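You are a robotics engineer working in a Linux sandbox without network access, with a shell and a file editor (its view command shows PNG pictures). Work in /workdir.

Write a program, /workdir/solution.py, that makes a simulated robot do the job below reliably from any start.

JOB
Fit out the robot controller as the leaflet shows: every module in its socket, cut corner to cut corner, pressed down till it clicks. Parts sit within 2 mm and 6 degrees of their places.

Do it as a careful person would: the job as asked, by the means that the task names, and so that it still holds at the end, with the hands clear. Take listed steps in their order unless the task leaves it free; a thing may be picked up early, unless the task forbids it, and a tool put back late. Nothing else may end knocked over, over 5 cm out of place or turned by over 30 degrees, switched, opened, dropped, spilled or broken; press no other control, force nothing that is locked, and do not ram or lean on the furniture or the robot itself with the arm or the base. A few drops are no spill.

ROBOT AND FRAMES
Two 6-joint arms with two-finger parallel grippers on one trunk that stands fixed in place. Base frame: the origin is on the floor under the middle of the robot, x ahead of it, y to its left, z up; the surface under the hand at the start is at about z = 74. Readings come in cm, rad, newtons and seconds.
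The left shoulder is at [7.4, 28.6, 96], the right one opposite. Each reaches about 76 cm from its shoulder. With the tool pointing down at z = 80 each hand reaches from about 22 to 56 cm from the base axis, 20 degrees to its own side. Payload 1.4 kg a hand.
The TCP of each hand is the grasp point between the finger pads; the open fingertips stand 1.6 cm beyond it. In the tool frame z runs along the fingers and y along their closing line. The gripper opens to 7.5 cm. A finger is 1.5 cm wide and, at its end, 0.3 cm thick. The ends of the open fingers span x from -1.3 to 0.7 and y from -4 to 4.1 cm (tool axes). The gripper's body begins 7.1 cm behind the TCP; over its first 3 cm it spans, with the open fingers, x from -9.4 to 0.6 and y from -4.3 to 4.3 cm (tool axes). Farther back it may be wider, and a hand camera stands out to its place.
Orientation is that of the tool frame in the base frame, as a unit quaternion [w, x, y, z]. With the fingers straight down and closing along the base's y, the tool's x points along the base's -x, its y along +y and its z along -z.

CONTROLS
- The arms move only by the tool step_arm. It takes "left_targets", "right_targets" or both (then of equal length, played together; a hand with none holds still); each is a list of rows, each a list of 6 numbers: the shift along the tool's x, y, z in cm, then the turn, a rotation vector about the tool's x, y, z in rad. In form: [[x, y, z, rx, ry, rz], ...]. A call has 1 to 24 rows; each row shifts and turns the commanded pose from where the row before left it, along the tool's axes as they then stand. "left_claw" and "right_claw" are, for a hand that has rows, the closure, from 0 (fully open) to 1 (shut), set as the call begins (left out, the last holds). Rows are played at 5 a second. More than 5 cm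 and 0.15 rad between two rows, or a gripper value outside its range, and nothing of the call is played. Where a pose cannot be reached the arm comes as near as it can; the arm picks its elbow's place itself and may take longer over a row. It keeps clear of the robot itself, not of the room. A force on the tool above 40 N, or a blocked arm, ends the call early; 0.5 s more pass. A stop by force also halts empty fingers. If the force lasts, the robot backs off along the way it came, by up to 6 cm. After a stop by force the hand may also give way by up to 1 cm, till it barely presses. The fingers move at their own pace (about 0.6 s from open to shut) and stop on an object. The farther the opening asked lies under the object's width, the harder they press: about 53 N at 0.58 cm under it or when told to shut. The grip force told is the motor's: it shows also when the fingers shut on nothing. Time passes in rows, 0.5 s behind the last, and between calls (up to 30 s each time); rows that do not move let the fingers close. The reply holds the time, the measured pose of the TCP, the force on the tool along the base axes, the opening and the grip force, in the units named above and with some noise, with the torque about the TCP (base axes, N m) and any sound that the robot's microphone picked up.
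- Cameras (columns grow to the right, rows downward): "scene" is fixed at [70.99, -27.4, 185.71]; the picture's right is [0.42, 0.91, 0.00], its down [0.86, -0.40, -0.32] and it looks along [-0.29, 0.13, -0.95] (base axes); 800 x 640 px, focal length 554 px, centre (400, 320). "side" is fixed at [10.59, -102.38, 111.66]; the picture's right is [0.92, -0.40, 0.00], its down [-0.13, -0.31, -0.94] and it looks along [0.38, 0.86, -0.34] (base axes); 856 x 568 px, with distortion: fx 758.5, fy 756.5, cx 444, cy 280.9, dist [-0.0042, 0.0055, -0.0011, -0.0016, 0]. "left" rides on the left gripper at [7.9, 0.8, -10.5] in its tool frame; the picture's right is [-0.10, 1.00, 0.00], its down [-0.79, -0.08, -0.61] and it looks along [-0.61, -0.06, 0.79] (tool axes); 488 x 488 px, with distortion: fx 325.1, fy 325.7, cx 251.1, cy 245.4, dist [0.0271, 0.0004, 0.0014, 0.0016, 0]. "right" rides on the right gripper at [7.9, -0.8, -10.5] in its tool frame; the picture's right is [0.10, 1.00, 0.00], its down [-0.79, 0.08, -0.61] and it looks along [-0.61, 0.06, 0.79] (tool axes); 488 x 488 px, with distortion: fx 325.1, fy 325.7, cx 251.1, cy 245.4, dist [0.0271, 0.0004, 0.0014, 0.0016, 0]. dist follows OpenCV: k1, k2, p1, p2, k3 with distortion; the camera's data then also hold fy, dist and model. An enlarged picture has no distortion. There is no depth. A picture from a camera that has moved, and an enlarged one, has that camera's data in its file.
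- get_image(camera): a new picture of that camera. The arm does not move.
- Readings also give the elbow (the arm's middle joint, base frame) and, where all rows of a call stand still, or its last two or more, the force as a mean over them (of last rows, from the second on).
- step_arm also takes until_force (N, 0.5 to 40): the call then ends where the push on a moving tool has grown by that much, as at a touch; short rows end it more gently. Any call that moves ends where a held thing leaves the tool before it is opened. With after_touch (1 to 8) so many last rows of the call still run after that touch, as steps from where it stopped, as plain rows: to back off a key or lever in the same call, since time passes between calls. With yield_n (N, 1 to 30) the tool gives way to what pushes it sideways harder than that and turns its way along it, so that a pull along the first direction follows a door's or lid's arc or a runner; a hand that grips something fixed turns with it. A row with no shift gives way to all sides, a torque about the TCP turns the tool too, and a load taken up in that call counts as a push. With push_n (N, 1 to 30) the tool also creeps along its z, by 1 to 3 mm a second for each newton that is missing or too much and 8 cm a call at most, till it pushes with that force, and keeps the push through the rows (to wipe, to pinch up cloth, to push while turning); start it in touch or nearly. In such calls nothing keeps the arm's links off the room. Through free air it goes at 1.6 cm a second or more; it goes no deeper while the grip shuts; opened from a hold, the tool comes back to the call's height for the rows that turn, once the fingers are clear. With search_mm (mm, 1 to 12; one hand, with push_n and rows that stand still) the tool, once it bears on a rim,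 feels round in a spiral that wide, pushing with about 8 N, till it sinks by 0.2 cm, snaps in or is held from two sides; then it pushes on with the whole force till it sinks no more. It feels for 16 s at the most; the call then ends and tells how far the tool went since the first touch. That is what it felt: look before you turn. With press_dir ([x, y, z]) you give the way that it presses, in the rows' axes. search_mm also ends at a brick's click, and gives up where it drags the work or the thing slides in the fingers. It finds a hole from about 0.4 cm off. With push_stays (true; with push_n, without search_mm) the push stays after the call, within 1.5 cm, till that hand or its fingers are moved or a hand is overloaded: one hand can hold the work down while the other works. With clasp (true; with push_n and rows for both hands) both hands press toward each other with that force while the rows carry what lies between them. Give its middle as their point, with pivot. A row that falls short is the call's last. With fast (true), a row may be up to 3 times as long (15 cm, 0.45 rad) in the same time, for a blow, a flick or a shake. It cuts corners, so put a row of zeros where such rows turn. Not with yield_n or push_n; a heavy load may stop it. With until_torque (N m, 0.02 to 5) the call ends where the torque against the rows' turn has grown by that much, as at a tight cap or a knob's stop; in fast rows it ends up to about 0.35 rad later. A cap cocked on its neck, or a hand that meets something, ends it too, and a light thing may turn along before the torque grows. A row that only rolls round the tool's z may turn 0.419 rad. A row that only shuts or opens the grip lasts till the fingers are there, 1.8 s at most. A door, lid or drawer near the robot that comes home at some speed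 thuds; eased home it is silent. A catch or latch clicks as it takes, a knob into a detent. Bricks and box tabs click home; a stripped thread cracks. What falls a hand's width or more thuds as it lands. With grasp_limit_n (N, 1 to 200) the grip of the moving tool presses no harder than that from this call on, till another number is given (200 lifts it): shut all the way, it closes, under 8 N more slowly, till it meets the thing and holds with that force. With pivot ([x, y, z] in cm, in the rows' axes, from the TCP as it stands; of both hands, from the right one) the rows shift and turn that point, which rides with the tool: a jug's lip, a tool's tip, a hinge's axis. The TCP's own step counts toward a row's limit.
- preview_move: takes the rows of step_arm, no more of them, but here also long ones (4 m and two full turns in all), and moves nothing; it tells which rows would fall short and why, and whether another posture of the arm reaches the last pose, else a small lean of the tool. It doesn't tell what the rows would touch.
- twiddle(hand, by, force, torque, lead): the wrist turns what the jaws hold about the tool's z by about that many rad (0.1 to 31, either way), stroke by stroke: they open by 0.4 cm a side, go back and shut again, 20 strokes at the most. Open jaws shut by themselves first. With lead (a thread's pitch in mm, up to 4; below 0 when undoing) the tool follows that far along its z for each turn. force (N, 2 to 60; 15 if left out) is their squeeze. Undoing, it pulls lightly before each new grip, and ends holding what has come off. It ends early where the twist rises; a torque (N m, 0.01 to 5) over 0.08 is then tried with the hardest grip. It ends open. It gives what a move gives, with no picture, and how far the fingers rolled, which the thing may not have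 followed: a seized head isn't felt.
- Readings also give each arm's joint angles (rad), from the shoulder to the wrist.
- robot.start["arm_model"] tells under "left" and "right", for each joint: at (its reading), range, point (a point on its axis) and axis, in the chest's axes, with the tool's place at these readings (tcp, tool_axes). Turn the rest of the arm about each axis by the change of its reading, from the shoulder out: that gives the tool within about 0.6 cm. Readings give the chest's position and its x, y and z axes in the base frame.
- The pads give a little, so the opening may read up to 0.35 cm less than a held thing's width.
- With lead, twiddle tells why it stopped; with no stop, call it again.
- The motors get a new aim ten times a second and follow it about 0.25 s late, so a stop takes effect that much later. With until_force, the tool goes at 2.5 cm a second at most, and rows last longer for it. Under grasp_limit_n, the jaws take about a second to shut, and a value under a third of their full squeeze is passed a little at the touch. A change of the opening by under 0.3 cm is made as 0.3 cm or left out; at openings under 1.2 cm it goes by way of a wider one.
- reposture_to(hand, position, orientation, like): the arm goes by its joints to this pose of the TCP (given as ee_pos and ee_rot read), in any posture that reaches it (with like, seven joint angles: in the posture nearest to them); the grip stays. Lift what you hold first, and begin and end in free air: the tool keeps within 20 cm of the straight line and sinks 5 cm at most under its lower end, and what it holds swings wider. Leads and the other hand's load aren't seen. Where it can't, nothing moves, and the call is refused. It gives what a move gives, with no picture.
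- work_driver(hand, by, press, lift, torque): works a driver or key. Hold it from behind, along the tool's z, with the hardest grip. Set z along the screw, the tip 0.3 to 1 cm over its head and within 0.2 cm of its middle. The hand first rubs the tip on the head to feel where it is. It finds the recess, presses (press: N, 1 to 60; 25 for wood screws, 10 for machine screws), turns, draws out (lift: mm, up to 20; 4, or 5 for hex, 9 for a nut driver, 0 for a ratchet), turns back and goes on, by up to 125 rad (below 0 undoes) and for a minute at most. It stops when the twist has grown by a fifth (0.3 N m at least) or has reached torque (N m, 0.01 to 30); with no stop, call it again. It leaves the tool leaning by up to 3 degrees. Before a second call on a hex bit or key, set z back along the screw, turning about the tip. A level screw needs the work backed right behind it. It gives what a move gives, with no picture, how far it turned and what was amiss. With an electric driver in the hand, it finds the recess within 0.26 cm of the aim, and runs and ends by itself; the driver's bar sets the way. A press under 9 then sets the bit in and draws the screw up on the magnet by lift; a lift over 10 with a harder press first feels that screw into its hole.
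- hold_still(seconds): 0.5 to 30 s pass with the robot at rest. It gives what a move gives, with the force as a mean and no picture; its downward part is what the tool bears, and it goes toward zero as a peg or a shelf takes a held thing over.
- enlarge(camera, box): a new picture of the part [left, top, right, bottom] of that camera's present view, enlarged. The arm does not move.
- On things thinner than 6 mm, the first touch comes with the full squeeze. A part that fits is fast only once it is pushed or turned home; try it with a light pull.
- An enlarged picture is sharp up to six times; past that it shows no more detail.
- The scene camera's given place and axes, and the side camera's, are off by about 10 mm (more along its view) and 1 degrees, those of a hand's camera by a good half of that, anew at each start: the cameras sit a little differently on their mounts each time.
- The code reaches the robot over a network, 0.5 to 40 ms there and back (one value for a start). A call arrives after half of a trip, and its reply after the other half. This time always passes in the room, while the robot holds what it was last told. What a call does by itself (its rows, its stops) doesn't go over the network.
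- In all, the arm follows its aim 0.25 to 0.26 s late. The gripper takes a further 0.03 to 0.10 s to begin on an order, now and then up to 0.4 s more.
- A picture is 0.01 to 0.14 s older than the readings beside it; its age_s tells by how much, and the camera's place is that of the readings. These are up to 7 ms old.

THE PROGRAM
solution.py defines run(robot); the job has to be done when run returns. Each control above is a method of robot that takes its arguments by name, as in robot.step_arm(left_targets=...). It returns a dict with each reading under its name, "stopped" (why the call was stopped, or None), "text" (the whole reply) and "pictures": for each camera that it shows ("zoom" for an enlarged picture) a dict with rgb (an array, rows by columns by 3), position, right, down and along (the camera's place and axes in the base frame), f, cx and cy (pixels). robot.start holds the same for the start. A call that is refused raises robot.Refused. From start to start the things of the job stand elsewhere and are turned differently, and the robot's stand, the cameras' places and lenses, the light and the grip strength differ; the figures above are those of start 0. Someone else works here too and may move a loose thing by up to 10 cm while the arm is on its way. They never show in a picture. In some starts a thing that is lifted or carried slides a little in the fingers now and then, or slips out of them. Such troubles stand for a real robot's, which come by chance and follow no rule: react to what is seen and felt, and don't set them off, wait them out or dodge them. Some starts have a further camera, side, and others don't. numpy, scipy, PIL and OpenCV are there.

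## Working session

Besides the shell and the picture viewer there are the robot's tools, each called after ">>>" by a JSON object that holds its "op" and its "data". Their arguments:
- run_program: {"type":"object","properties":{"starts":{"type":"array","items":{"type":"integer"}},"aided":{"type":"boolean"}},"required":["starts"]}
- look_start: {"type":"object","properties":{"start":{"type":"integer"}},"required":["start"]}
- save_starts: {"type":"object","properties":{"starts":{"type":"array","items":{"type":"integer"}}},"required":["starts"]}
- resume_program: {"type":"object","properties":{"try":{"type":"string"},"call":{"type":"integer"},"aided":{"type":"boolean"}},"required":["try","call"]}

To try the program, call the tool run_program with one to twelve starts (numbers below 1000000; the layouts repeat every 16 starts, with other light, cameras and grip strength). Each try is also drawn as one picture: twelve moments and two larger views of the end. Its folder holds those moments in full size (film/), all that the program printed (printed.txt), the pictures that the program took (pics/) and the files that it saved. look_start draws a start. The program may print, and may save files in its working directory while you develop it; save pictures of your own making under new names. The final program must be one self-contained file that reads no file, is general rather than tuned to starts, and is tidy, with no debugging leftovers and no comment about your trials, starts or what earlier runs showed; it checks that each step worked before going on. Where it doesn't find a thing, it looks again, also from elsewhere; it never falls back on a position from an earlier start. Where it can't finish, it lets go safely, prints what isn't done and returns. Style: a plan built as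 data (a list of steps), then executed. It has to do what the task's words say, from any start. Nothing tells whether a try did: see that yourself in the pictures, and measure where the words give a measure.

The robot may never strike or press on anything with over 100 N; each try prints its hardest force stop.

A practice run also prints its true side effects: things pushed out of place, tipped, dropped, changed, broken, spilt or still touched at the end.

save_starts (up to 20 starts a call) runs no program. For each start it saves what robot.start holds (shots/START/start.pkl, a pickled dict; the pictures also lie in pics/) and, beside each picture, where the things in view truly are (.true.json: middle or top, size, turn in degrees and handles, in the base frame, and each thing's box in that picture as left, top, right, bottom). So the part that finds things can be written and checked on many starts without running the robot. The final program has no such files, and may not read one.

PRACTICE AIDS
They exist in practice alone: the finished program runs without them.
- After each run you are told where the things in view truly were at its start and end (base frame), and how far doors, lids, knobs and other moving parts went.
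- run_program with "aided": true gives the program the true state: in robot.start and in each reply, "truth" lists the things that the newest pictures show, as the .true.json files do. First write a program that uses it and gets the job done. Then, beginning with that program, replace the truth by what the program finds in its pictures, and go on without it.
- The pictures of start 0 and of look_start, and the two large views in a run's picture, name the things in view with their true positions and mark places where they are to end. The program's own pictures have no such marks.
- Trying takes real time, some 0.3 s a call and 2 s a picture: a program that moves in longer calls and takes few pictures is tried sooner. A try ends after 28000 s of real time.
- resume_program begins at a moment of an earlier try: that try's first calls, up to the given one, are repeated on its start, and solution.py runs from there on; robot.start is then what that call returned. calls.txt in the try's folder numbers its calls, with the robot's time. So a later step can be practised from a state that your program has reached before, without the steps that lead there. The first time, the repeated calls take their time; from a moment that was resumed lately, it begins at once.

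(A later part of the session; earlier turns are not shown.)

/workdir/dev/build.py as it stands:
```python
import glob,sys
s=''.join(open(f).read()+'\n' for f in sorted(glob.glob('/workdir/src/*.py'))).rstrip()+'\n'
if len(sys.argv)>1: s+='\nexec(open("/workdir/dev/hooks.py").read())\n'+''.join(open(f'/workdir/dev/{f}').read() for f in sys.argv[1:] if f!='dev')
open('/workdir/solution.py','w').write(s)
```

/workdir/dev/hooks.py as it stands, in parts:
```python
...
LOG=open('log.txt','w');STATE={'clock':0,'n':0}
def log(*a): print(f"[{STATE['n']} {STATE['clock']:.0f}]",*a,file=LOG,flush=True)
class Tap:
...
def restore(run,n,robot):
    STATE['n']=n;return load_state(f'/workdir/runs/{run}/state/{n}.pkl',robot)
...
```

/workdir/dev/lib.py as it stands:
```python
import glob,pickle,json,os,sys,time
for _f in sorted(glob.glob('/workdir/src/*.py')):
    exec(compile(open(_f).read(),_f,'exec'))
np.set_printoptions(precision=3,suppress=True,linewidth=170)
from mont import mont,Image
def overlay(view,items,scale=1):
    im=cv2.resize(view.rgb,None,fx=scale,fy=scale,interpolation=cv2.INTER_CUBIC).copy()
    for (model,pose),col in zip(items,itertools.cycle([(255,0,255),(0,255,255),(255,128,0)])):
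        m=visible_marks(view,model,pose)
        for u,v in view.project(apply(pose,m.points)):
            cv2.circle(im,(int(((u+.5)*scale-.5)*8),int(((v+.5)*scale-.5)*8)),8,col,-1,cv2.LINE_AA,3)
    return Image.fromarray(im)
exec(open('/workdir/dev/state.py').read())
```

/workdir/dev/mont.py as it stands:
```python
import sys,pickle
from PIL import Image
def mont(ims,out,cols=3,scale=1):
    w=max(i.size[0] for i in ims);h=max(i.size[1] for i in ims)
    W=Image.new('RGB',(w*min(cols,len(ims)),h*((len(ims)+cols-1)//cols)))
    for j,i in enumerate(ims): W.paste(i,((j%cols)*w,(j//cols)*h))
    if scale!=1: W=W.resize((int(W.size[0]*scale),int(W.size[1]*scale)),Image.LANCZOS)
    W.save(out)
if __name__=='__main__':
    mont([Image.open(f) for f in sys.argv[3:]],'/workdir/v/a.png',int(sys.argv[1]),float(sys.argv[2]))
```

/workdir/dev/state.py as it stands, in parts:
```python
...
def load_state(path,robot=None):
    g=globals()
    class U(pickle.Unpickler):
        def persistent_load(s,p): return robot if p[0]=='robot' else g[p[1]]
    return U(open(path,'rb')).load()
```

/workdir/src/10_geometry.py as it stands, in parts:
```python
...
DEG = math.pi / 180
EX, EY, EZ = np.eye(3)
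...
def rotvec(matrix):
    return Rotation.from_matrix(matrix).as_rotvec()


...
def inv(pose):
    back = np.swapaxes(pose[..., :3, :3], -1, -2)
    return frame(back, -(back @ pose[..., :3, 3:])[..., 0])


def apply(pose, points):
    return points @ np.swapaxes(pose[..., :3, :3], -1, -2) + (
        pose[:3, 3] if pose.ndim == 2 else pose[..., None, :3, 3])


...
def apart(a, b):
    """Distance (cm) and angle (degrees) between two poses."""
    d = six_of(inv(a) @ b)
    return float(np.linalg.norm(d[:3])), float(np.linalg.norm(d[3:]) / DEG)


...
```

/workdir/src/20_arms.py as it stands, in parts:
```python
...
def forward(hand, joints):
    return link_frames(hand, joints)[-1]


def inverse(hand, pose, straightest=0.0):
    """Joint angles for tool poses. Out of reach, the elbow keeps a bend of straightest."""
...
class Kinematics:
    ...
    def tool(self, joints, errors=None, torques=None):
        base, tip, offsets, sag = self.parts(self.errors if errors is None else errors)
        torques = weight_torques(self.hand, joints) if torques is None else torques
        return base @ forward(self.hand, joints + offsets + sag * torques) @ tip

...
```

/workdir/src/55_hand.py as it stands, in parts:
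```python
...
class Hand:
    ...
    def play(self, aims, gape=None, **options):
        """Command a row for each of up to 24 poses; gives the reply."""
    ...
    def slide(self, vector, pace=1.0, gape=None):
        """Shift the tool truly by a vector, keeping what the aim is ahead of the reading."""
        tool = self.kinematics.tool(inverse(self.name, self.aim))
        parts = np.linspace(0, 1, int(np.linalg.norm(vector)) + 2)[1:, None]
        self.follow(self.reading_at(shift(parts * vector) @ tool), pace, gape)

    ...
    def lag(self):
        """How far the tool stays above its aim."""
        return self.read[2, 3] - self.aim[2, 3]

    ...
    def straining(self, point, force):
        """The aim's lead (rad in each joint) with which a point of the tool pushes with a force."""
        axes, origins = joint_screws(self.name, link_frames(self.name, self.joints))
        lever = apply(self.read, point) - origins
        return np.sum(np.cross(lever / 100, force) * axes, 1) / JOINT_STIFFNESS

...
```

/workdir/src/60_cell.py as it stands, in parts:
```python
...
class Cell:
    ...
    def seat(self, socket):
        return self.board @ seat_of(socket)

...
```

>>> {"op": "resume_program", "data": {"try": "008_start0", "call": 177}}

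```text
start 0: the program ran to its end; ended at 253 s after 10 calls; force stops 0; side effects: module supply is still touched; picture: runs/009_start0/film.png
truly, at the start (base frame, cm): power supply middle [54.7, 38.9, 76.0], turned -101.0 degrees; processor module middle [48.0, -38.0, 75.0], turned 89.0 degrees; large amplifier middle [27.6, -0.2, 75.3], turned -147.0 degrees; small amplifier middle [38.4, -59.4, 75.0], turned 171.0 degrees; large amplifier middle [64.8, 26.0, 75.3], turned 79.0 degrees; small amplifier middle [58.6, -45.7, 75.0], turned -74.0 degrees; large amplifier middle [35.6, 32.6, 75.3], turned -123.0 degrees; small amplifier middle [33.8, -37.5, 75.0], turned -20.0 degrees; safety relay middle [32.6, 22.2, 75.1], turned -120.0 degrees; fuse carrier middle [58.6, 15.1, 74.7], turned -135.0 degrees; safety relay middle [48.9, 19.1, 75.1], turned -41.0 degrees; fuse carrier middle [44.1, 38.7, 74.7], turned 48.0 degrees; backup battery middle [37.4, -10.8, 75.2], turned -156.0 degrees; green terminal block middle [36.7, -21.3, 74.9], turned 88.0 degrees; red terminal block middle [30.1, -48.5, 74.9], turned 143.0 degrees; grey terminal block middle [45.3, -50.6, 74.9], turned -131.0 degrees
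truly, at the end (base frame, cm): power supply middle [54.1, 5.0, 78.4], turned -90.0 degrees; processor module middle [48.0, -38.0, 75.0], turned 89.0 degrees; large amplifier middle [27.6, -0.2, 75.3], turned -147.0 degrees; small amplifier middle [38.4, -59.4, 75.0], turned 171.0 degrees; large amplifier middle [64.8, 26.0, 75.3], turned 79.0 degrees; small amplifier middle [58.6, -45.7, 75.0], turned -74.0 degrees; large amplifier middle [35.6, 32.6, 75.3], turned -123.0 degrees; small amplifier middle [33.8, -37.5, 75.0], turned -20.0 degrees; safety relay middle [32.6, 22.2, 75.1], turned -120.0 degrees; fuse carrier middle [58.6, 15.1, 74.7], turned -135.0 degrees; safety relay middle [48.9, 19.1, 75.1], turned -41.0 degrees; fuse carrier middle [44.1, 38.7, 74.7], turned 48.0 degrees; backup battery middle [37.4, -10.8, 75.2], turned -156.0 degrees; green terminal block middle [36.7, -21.3, 74.9], turned 88.0 degrees; red terminal block middle [30.1, -48.5, 74.9], turned 143.0 degrees; grey terminal block middle [45.3, -50.6, 74.9], turned -131.0 degrees
tion.py", line 1743, in run
    for g in (0.5,0): h.play([forward(h.name,q+h.straining(pt,-f*g*EZ))]*2);rep('relax')
                      ~~~~~~^^^^^^^^^^^^^^^^^^^^^^^^^^^^^^^^^^^^^^^^^^^^^^^
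  File "solution.py", line 1237, in play
    reply = self.robot.step_arm(**{self.name + "_targets": steps}, **options)
  File "<string>", line 10, in call
           ~~~~~~~~~~~~^^
Refused: row 1 steps farther than a row can; nothing moved
```

```bash
cd /workdir/runs; d=$(ls -d 0* | tail -1); echo $d; cat $d/log.txt; tail -3 $d/calls.txt
```

```text
009_start0
[177 0] start foot [-0.03  0.02  1.5 ] rot [ 0.12 -0.04 -0.09] F [-0.3  0.3 -2.2] lag -0.11
[178 246] down foot [-0.03 -0.02  1.09] rot [ 0.08  0.12 -0.16] F [ 0.5 -0.6 -2.1] lag -0.13
[179 247] down foot [-0.02  0.1   0.97] rot [ 0.33  0.13 -0.15] F [-0.9  0.8 -1.5] lag 0.16
[180 247] down foot [0.01 0.06 0.88] rot [ 0.33  0.13 -0.15] F [-2.6  1.1  1.5] lag 0.47
[181 248] down foot [0.02 0.08 0.79] rot [ 0.33  0.13 -0.15] F [-2.9  0.5  3. ] lag 0.78
[182 249] 4 foot [-0.08  0.06  0.49] rot [ 0.11  0.08 -0.05] F [-1.9  0.1  4.8] lag 3.05
[183 250] 8 foot [-0.06 -0.08  0.25] rot [-0.29  0.27 -0.23] F [-1.3  0.7  7.6] lag 5.15
[184 251] 12 foot [-0.1  -0.14 -0.  ] rot [-0.4   0.26 -0.23] F [-1.2  0.  12.1] lag 6.99
[185 252] 16 foot [-0.18 -0.36 -0.24] rot [-1.16  0.6  -0.49] F [-1.2 -0.9 16.1] lag 8.62
[186 253] STOPPED stopped in row 2 (left hand): the arm was blocked; the commanded pose is now the measured one
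[186 253] TEXT heard: snap
[186 253] TEXT stops so far: 1
[186 253] TEXT stopped in row 2 (left hand): the arm was blocked; the commanded pose is now the measured one
[186 253] 20 foot [-0.    0.02 -0.05] rot [-0.29  0.44 -0.05] F [-1.7  0.6  1.5] lag 0.0
184 250.8 s step_arm
185 251.7 s step_arm
186 253.2 s step_arm
```

```bash
cd /workdir; cat > dev/t_press.py <<'EOF'
def run(robot):
    try:
        c,a=restore('008_start0',177,Tap(robot));h=a.hand;kind=a.part.kind;seat=c.seat('PSU')
        def rep(t): 
            p=inv(seat)@h.tool@h.load[1];log(t,'foot',apply(p,-kind.size[2]/2*EZ)+kind.size[2]/2*EZ,'rot',rotvec(p[:3,:3])/DEG,'F',h.force,'M',STATE['last']['left_ft_torque'],'lag',round(h.lag(),2))
        for k in range(3): h.slide(-0.4*EZ);rep('down')
        for f in (8,12,16,20,24,28,30,30):
            r=h.play([h.aim]*8,push_n=f,press_dir=(-h.read[2,:3]).tolist());rep(f)
            if r['stopped']: break
        for k in range(5):
            r=h.play([h.aim]*2);rep('still')
            if k==1: break
        for k in range(6):
            h.slide(1.0*EZ);rep('up')
            if h.force[2]<2: break
    except Exception: traceback.print_exc(file=LOG);print(traceback.format_exc()[-600:])
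EOF
python dev/build.py t_press.py
```

```text
(no output)
```

>>> {"op": "resume_program", "data": {"try": "008_start0", "call": 177}}

```text
start 0: the program ran to its end; ended at 267 s after 14 calls; force stops 1, the hardest at 40 N; side effects: module supply is still touched; picture: runs/010_start0/film.png
truly, at the start (base frame, cm): power supply middle [54.7, 38.9, 76.0], turned -101.0 degrees; processor module middle [48.0, -38.0, 75.0], turned 89.0 degrees; large amplifier middle [27.6, -0.2, 75.3], turned -147.0 degrees; small amplifier middle [38.4, -59.4, 75.0], turned 171.0 degrees; large amplifier middle [64.8, 26.0, 75.3], turned 79.0 degrees; small amplifier middle [58.6, -45.7, 75.0], turned -74.0 degrees; large amplifier middle [35.6, 32.6, 75.3], turned -123.0 degrees; small amplifier middle [33.8, -37.5, 75.0], turned -20.0 degrees; safety relay middle [32.6, 22.2, 75.1], turned -120.0 degrees; fuse carrier middle [58.6, 15.1, 74.7], turned -135.0 degrees; safety relay middle [48.9, 19.1, 75.1], turned -41.0 degrees; fuse carrier middle [44.1, 38.7, 74.7], turned 48.0 degrees; backup battery middle [37.4, -10.8, 75.2], turned -156.0 degrees; green terminal block middle [36.7, -21.3, 74.9], turned 88.0 degrees; red terminal block middle [30.1, -48.5, 74.9], turned 143.0 degrees; grey terminal block middle [45.3, -50.6, 74.9], turned -131.0 degrees
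truly, at the end (base frame, cm): power supply middle [54.1, 4.8, 78.5], turned -90.0 degrees; processor module middle [48.0, -38.0, 75.0], turned 89.0 degrees; large amplifier middle [27.6, -0.2, 75.3], turned -147.0 degrees; small amplifier middle [38.4, -59.4, 75.0], turned 171.0 degrees; large amplifier middle [64.8, 26.0, 75.3], turned 79.0 degrees; small amplifier middle [58.6, -45.7, 75.0], turned -74.0 degrees; large amplifier middle [35.6, 32.6, 75.3], turned -123.0 degrees; small amplifier middle [33.8, -37.5, 75.0], turned -20.0 degrees; safety relay middle [32.6, 22.2, 75.1], turned -120.0 degrees; fuse carrier middle [58.6, 15.1, 74.7], turned -135.0 degrees; safety relay middle [48.9, 19.1, 75.1], turned -41.0 degrees; fuse carrier middle [44.1, 38.7, 74.7], turned 48.0 degrees; backup battery middle [37.4, -10.8, 75.2], turned -156.0 degrees; green terminal block middle [36.7, -21.3, 74.9], turned 88.0 degrees; red terminal block middle [30.1, -48.5, 74.9], turned 143.0 degrees; grey terminal block middle [45.3, -50.6, 74.9], turned -131.0 degrees
```

```bash
cd /workdir/runs; d=$(ls -d 0* | tail -1); echo $d; cat $d/log.txt; tail -3 $d/calls.txt
```

```text
010_start0
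[178 246] down foot [-0.03 -0.02  1.09] rot [ 0.08  0.12 -0.16] F [ 0.5 -0.6 -2.1] M [-0.02, 0.02, -0.01] lag -0.13
[179 247] down foot [0.11 0.06 0.98] rot [ 0.33 -0.04 -0.34] F [ 0.9 -0.3 -1.6] M [0.01, 0.07, -0.01] lag 0.17
[180 247] down foot [0.06 0.05 0.85] rot [ 0.23  0.02 -0.19] F [-2.4  1.7  0.7] M [-0.01, 0.06, -0.02] lag 0.44
[181 250] 8 foot [-0.05  0.12  0.54] rot [0.47 0.52 0.12] F [-4.3  1.8  5.4] M [0.07, 0.22, 0.0] lag 0.12
[182 252] 12 foot [-0.08  0.15  0.3 ] rot [ 0.67  0.83 -0.  ] F [-9.7  4.2  9.7] M [0.09, 0.24, 0.03] lag -0.13
[183 254] 16 foot [-0.08  0.13  0.16] rot [ 1.07  1.5  -0.1 ] F [-11.3   2.8  13. ] M [0.15, 0.37, 0.04] lag -0.28
[184 256] TEXT heard: snap
[184 256] 20 foot [-0.05  0.28 -0.28] rot [1.37 1.84 0.03] F [-14.8   6.6  16.7] M [-0.11, 0.26, -0.04] lag -0.73
[185 258] 24 foot [-0.02  0.31 -0.38] rot [1.62 2.17 0.15] F [-17.    6.4  20.4] M [-0.17, 0.31, -0.13] lag -0.84
[186 260] 28 foot [-0.04  0.39 -0.44] rot [2.12 2.91 0.2 ] F [-22.5   8.4  24.9] M [-0.2, 0.15, -0.13] lag -0.92
[187 262] 30 foot [-0.05  0.41 -0.49] rot [2.22 3.13 0.29] F [-24.7   8.2  26.9] M [-0.28, 0.16, -0.18] lag -0.97
[188 264] STOPPED stopped in row 8 (left hand): the force on the tool passed its limit at 40 N (the readings are from after the stop); the commanded pose is now the measured one
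[188 264] TEXT stops so far: 1, the hardest at 40 N
[188 264] TEXT stopped in row 8 (left hand): the force on the tool passed its limit at 40 N (the readings are from after the stop); the commanded pose is now the measured one
[188 264] 30 foot [-0.14  0.35  0.03] rot [2.58 3.97 0.37] F [ 0.6 -0.7 -0.4] M [0.16, -0.01, 0.13] lag 0.0
[189 265] TEXT stops so far: 1, the hardest at 40 N
[189 265] still foot [-0.11  0.36  0.02] rot [2.58 3.86 0.33] F [ 0.2 -0.8  1.4] M [0.12, 0.05, 0.06] lag 0.0
[190 266] TEXT stops so far: 1, the hardest at 40 N
[190 266] still foot [-0.11  0.36  0.02] rot [2.58 3.86 0.33] F [-1.2 -0.1  2.2] M [0.06, 0.05, 0.05] lag 0.0
[191 267] TEXT stops so far: 1, the hardest at 40 N
[191 267] up foot [-0.12  0.37  0.13] rot [2.58 3.86 0.33] F [ 0.  -0.4 -2. ] M [0.03, -0.16, 0.11] lag -0.9
189 265.3 s step_arm
190 266.2 s step_arm
191 266.9 s step_arm
```

```bash
cd /workdir/dev; cat > q1.py <<'EOF'
from lib import *
c,a=load_state('/workdir/runs/008_start0/state/177.pkl');h=a.hand
print(h.joints/DEG)
pt=apply(h.load[1],np.zeros(3))
q=inverse(h.name,h.aim)
for F in [(0,0,-16),(0,0,-20),(24,-8,-27),(5,0,-20),(10,-3,-30)]:
    d=h.straining(pt,np.array(F,float));A=forward(h.name,q+d);print(F,d,A[:3,3]-h.aim[:3,3],apart(A,h.aim))
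import pickle
f=open('/workdir/runs/009_start0/rec.pkl','rb')
while 1:
    try: n,kw,e=pickle.load(f)
    except: break
    print(np.array(kw['left_targets'][0]),e['left_contact_force'],e['left_ft_torque'],e['left_joint angles'],e['clock'])
print(e['text'])
EOF
python q1.py
```

```text
[ 31.572  41.679  93.559   3.065 109.359  29.231]
(0, 0, -16) [ 0.     0.105  0.07   0.214 -0.042 -0.01 ] [-8.24   4.293 -9.013] (12.944162439229746, 22.5400216958751)
(0, 0, -20) [ 0.     0.131  0.087  0.267 -0.052 -0.012] [-10.553   5.52  -10.677] (15.99497388876436, 28.170468917217704)
(24, -8, -27) [-0.028  0.129  0.009 -0.188 -0.023  0.034] [ 1.786  0.16  -4.569] (4.90846905715266, 4.639156949788165)
(5, 0, -20) [-0.016  0.123  0.068  0.172 -0.015 -0.011] [-7.161  5.009 -9.478] (12.892317494333017, 21.00811565879989)
(10, -3, -30) [-0.014  0.177  0.086  0.176 -0.053  0.001] [ -9.347   5.408 -12.286] (16.357461518479667, 25.264095708895876)
[ 0.283  0.043  0.279  0.    -0.    -0.   ] [0.5, -0.6, -2.1] [-0.02, 0.02, -0.01] [0.552, 0.737, 0.0, 1.635, 0.045, 1.909, 0.51] 246.0
[ 0.283  0.043  0.279  0.    -0.    -0.   ] [-0.9, 0.8, -1.5] [-0.01, 0.04, 0.01] [0.552, 0.738, 0.0, 1.637, 0.035, 1.911, 0.508] 246.7
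[ 0.283  0.043  0.279  0.    -0.    -0.   ] [-2.6, 1.1, 1.5] [0.02, 0.08, -0.01] [0.552, 0.742, 0.0, 1.639, 0.03, 1.911, 0.508] 247.4
[ 0.283  0.043  0.279  0.    -0.    -0.   ] [-2.9, 0.5, 3.0] [0.04, 0.12, -0.01] [0.553, 0.744, 0.0, 1.639, 0.028, 1.911, 0.508] 248.1
[ 3.047  1.355  0.403 -0.036  0.085  0.034] [-1.9, 0.1, 4.8] [0.03, 0.1, 0.0] [0.552, 0.749, 0.0, 1.642, 0.024, 1.909, 0.51] 249.0
[ 2.983  1.301  0.455 -0.036  0.085  0.033] [-1.3, 0.7, 7.6] [0.01, 0.04, -0.03] [0.552, 0.754, 0.0, 1.637, 0.03, 1.908, 0.508] 249.9
[ 2.891  1.225  0.508 -0.035  0.084  0.031] [-1.2, 0.0, 12.1] [0.01, 0.04, -0.04] [0.552, 0.757, 0.0, 1.639, 0.028, 1.906, 0.508] 250.8
[ 2.849  1.193  0.542 -0.035  0.084  0.03 ] [-1.2, -0.9, 16.1] [0.03, 0.0, 0.0] [0.552, 0.763, 0.0, 1.635, 0.037, 1.904, 0.506] 251.7
[ 2.652  1.069  0.6   -0.032  0.079  0.027] [-1.7, 0.6, 1.5] [-0.14, -0.25, 0.06] [0.553, 0.766, 0.0, 1.63, 0.028, 1.911, 0.51] 253.2
clock: 253.2
left_ee_pos: [53.89, 4.6, 80.66]
left_ee_rot: [0.379, -0.04, 0.924, -0.038]
left_contact_force: [-1.7, 0.6, 1.5]
left_ft_torque: [-0.14, -0.25, 0.06]
left_opening: 3.98
left_grip_force: 53.1
left_joint angles: [0.553, 0.766, 0.0, 1.63, 0.028, 1.911, 0.51]
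left_elbow: [23.32, 19.29, 114.99]
right_ee_pos: [6.04, -51.94, 100.92]
right_ee_rot: [0.002, 0.707, 0.708, -0.003]
right_contact_force: [0.0, 0.8, -0.6]
right_ft_torque: [0.01, 0.01, -0.02]
right_opening: 7.5
right_grip_force: 0.0
right_joint angles: [-1.569, -0.035, 0.0, 1.742, 1.428, 1.571, 0.0]
right_elbow: [6.02, -31.11, 122.39]
left joints allow a turn about the tool's z of: [2.618, -1.571]
chest position: [-0.0, 0.01, 95.99]
chest axes: [[1.0, 0.0, 0.0001], [0.0, 1.0, 0.0], [-0.0001, 0.0, 1.0]]
heard: snap
stops so far: 1
stopped in row 2 (left hand): the arm was blocked; the commanded pose is now the measured one
```

```bash
cd /workdir; cat > dev/t_press.py <<'EOF'
def run(robot):
    try:
        c,a=restore('008_start0',177,Tap(robot));h=a.hand;kind=a.part.kind;seat=c.seat('PSU')
        def rep(t): 
            p=inv(seat)@h.tool@h.load[1];log(t,'foot',apply(p,-kind.size[2]/2*EZ)+kind.size[2]/2*EZ,'rot',rotvec(p[:3,:3])/DEG,'F',h.force,'lead',inverse(h.name,h.aim)-h.joints,np.array(apart(h.aim,h.read)))
        for k in range(3): h.slide(-0.4*EZ);rep('down')
        pt=apply(h.load[1],np.zeros(3));q=h.joints;old=inverse(h.name,h.aim)
        def go(F):
            old=inverse(h.name,h.aim);new=q+h.straining(pt,np.array(F,float));n=int(np.abs(new-old).sum()/.08)+1
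            r=h.play(list(forward(h.name,old+(new-old)*np.linspace(0,1,n+1)[1:,None]))+[forward(h.name,new)]*3);rep(F);return r['stopped']
        for F in [(2,-1,-10),(5,-2,-18),(7,-2,-22),(8,-3,-26),(10,-3,-30),(11,-3,-33),(12,-4,-36)]:
            if go(F): break
        q=h.joints
        for F in [(0,0,-10),(-2,0,-12),(-4,1,-12),(-5,1,-12),(-6,1,-12),(-7,2,-12),(-8,2,-12)]:
            if go(F): break
        go((0,0,0))
    except Exception: traceback.print_exc(file=LOG);print(traceback.format_exc()[-600:])
EOF
python dev/build.py t_press.py
```

```text
(no output)
```

>>> {"op": "resume_program", "data": {"try": "008_start0", "call": 177}}

```text
start 0: the program ran to its end; ended at 265 s after 15 calls; force stops 0; side effects: module supply is still touched; picture: runs/011_start0/film.png
truly, at the start (base frame, cm): power supply middle [54.7, 38.9, 76.0], turned -101.0 degrees; processor module middle [48.0, -38.0, 75.0], turned 89.0 degrees; large amplifier middle [27.6, -0.2, 75.3], turned -147.0 degrees; small amplifier middle [38.4, -59.4, 75.0], turned 171.0 degrees; large amplifier middle [64.8, 26.0, 75.3], turned 79.0 degrees; small amplifier middle [58.6, -45.7, 75.0], turned -74.0 degrees; large amplifier middle [35.6, 32.6, 75.3], turned -123.0 degrees; small amplifier middle [33.8, -37.5, 75.0], turned -20.0 degrees; safety relay middle [32.6, 22.2, 75.1], turned -120.0 degrees; fuse carrier middle [58.6, 15.1, 74.7], turned -135.0 degrees; safety relay middle [48.9, 19.1, 75.1], turned -41.0 degrees; fuse carrier middle [44.1, 38.7, 74.7], turned 48.0 degrees; backup battery middle [37.4, -10.8, 75.2], turned -156.0 degrees; green terminal block middle [36.7, -21.3, 74.9], turned 88.0 degrees; red terminal block middle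 [30.1, -48.5, 74.9], turned 143.0 degrees; grey terminal block middle [45.3, -50.6, 74.9], turned -131.0 degrees
truly, at the end (base frame, cm): power supply middle [54.1, 4.9, 78.4], turned -90.0 degrees; processor module middle [48.0, -38.0, 75.0], turned 89.0 degrees; large amplifier middle [27.6, -0.2, 75.3], turned -147.0 degrees; small amplifier middle [38.4, -59.4, 75.0], turned 171.0 degrees; large amplifier middle [64.8, 26.0, 75.3], turned 79.0 degrees; small amplifier middle [58.6, -45.7, 75.0], turned -74.0 degrees; large amplifier middle [35.6, 32.6, 75.3], turned -123.0 degrees; small amplifier middle [33.8, -37.5, 75.0], turned -20.0 degrees; safety relay middle [32.6, 22.2, 75.1], turned -120.0 degrees; fuse carrier middle [58.6, 15.1, 74.7], turned -135.0 degrees; safety relay middle [48.9, 19.1, 75.1], turned -41.0 degrees; fuse carrier middle [44.1, 38.7, 74.7], turned 48.0 degrees; backup battery middle [37.4, -10.8, 75.2], turned -156.0 degrees; green terminal block middle [36.7, -21.3, 74.9], turned 88.0 degrees; red terminal block middle [30.1, -48.5, 74.9], turned 143.0 degrees; grey terminal block middle [45.3, -50.6, 74.9], turned -131.0 degrees
```

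```bash
cd /workdir/runs; d=$(ls -d 0* | tail -1); echo $d; grep -v "stops so far" $d/log.txt; tail -3 $d/calls.txt
```

```text
011_start0
[178 246] down foot [-0.03 -0.02  1.09] rot [ 0.08  0.12 -0.16] F [ 0.5 -0.6 -2.1] lead [-0. -0.  0. -0. -0.  0.] [0.14 0.43]
[179 247] down foot [-0.02  0.1   0.97] rot [ 0.33  0.13 -0.15] F [-0.9  0.8 -1.5] lead [-0.    0.    0.   -0.   -0.01  0.01] [0.17 0.47]
[180 247] down foot [0.01 0.07 0.88] rot [ 0.33  0.13 -0.15] F [-2.7  1.1  1.5] lead [-0.    0.01  0.01 -0.01 -0.01  0.01] [0.47 0.47]
[181 249] (2, -1, -10) foot [ 0.02 -0.11  0.3 ] rot [-0.14  0.42 -0.29] F [-0.1  0.4  6. ] lead [-0.    0.05  0.03  0.09 -0.03  0.  ] [5.98 9.81]
[182 251] (5, -2, -18) foot [-0.08 -0.17 -0.03] rot [-0.55  0.52 -0.27] F [-3.   0.5 13.5] lead [-0.    0.09  0.06  0.12 -0.04  0.  ] [ 9.59 15.13]
[183 252] TEXT heard: snap
[183 252] (7, -2, -22) foot [-0.16 -0.14 -0.5 ] rot [-0.77  0.69 -0.08] F [-5.   1.3 16.7] lead [-0.01  0.1   0.07  0.13 -0.04 -0.  ] [10.93 17.19]
[184 253] (8, -3, -26) foot [-0.11 -0.21 -0.64] rot [-0.91  0.63 -0.23] F [-3.9  1.2 18.9] lead [-0.01  0.12  0.08  0.15 -0.05  0.  ] [12.74 20.  ]
[185 254] (10, -3, -30) foot [-0.23 -0.32 -0.76] rot [-1.28  0.83 -0.16] F [-8.   1.3 22.4] lead [-0.01  0.14  0.09  0.16 -0.05  0.  ] [14.27 22.01]
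[186 256] (11, -3, -33) foot [-0.27 -0.36 -0.86] rot [-1.39  0.98 -0.23] F [-9.7  1.4 25.7] lead [-0.02  0.15  0.1   0.17 -0.05  0.  ] [15.6  24.01]
[187 257] (12, -4, -36) foot [-0.36 -0.58 -1.42] rot [-2.04  1.23 -0.27] F [-11.    3.3  26.5] lead [-0.01  0.16  0.1   0.17 -0.06  0.01] [16.2  24.86]
[188 259] (0, 0, -10) foot [-0.1  -0.18 -0.39] rot [-1.43  1.37  0.04] F [-5.5  1.7 12.5] lead [-0.    0.07  0.07  0.1  -0.04 -0.01] [ 8.97 13.86]
[189 261] (-2, 0, -12) foot [-0.02 -0.42 -0.55] rot [-1.78  1.45 -0.19] F [-1.3  0.3 14.3] lead [-0.    0.09  0.08  0.16 -0.06 -0.01] [11.74 19.36]
[190 262] (-4, 1, -12) foot [-0.13 -0.47 -0.62] rot [-1.93  1.6  -0.26] F [ 2.3 -1.2 14. ] lead [ 0.    0.1   0.09  0.21 -0.06 -0.01] [13.31 22.87]
[191 264] STOPPED stopped in row 4 (left hand): the arm was blocked; the commanded pose is now the measured one
[191 264] TEXT stopped in row 4 (left hand): the arm was blocked; the commanded pose is now the measured one
[191 264] (-5, 1, -12) foot [ 0.1  -0.07  0.  ] rot [-0.91  1.23  0.11] F [-1.3  0.7  1.7] lead [0. 0. 0. 0. 0. 0.] [0. 0.]
[192 265] (0, 0, 0) foot [-0.04  0.02 -0.13] rot [-0.92  1.12  0.08] F [-2.1  0.3  6.7] lead [-0.    0.01  0.02 -0.02 -0.01 -0.  ] [1.42 1.18]
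190 261.9 s step_arm
191 263.7 s step_arm
192 265.2 s step_arm
```

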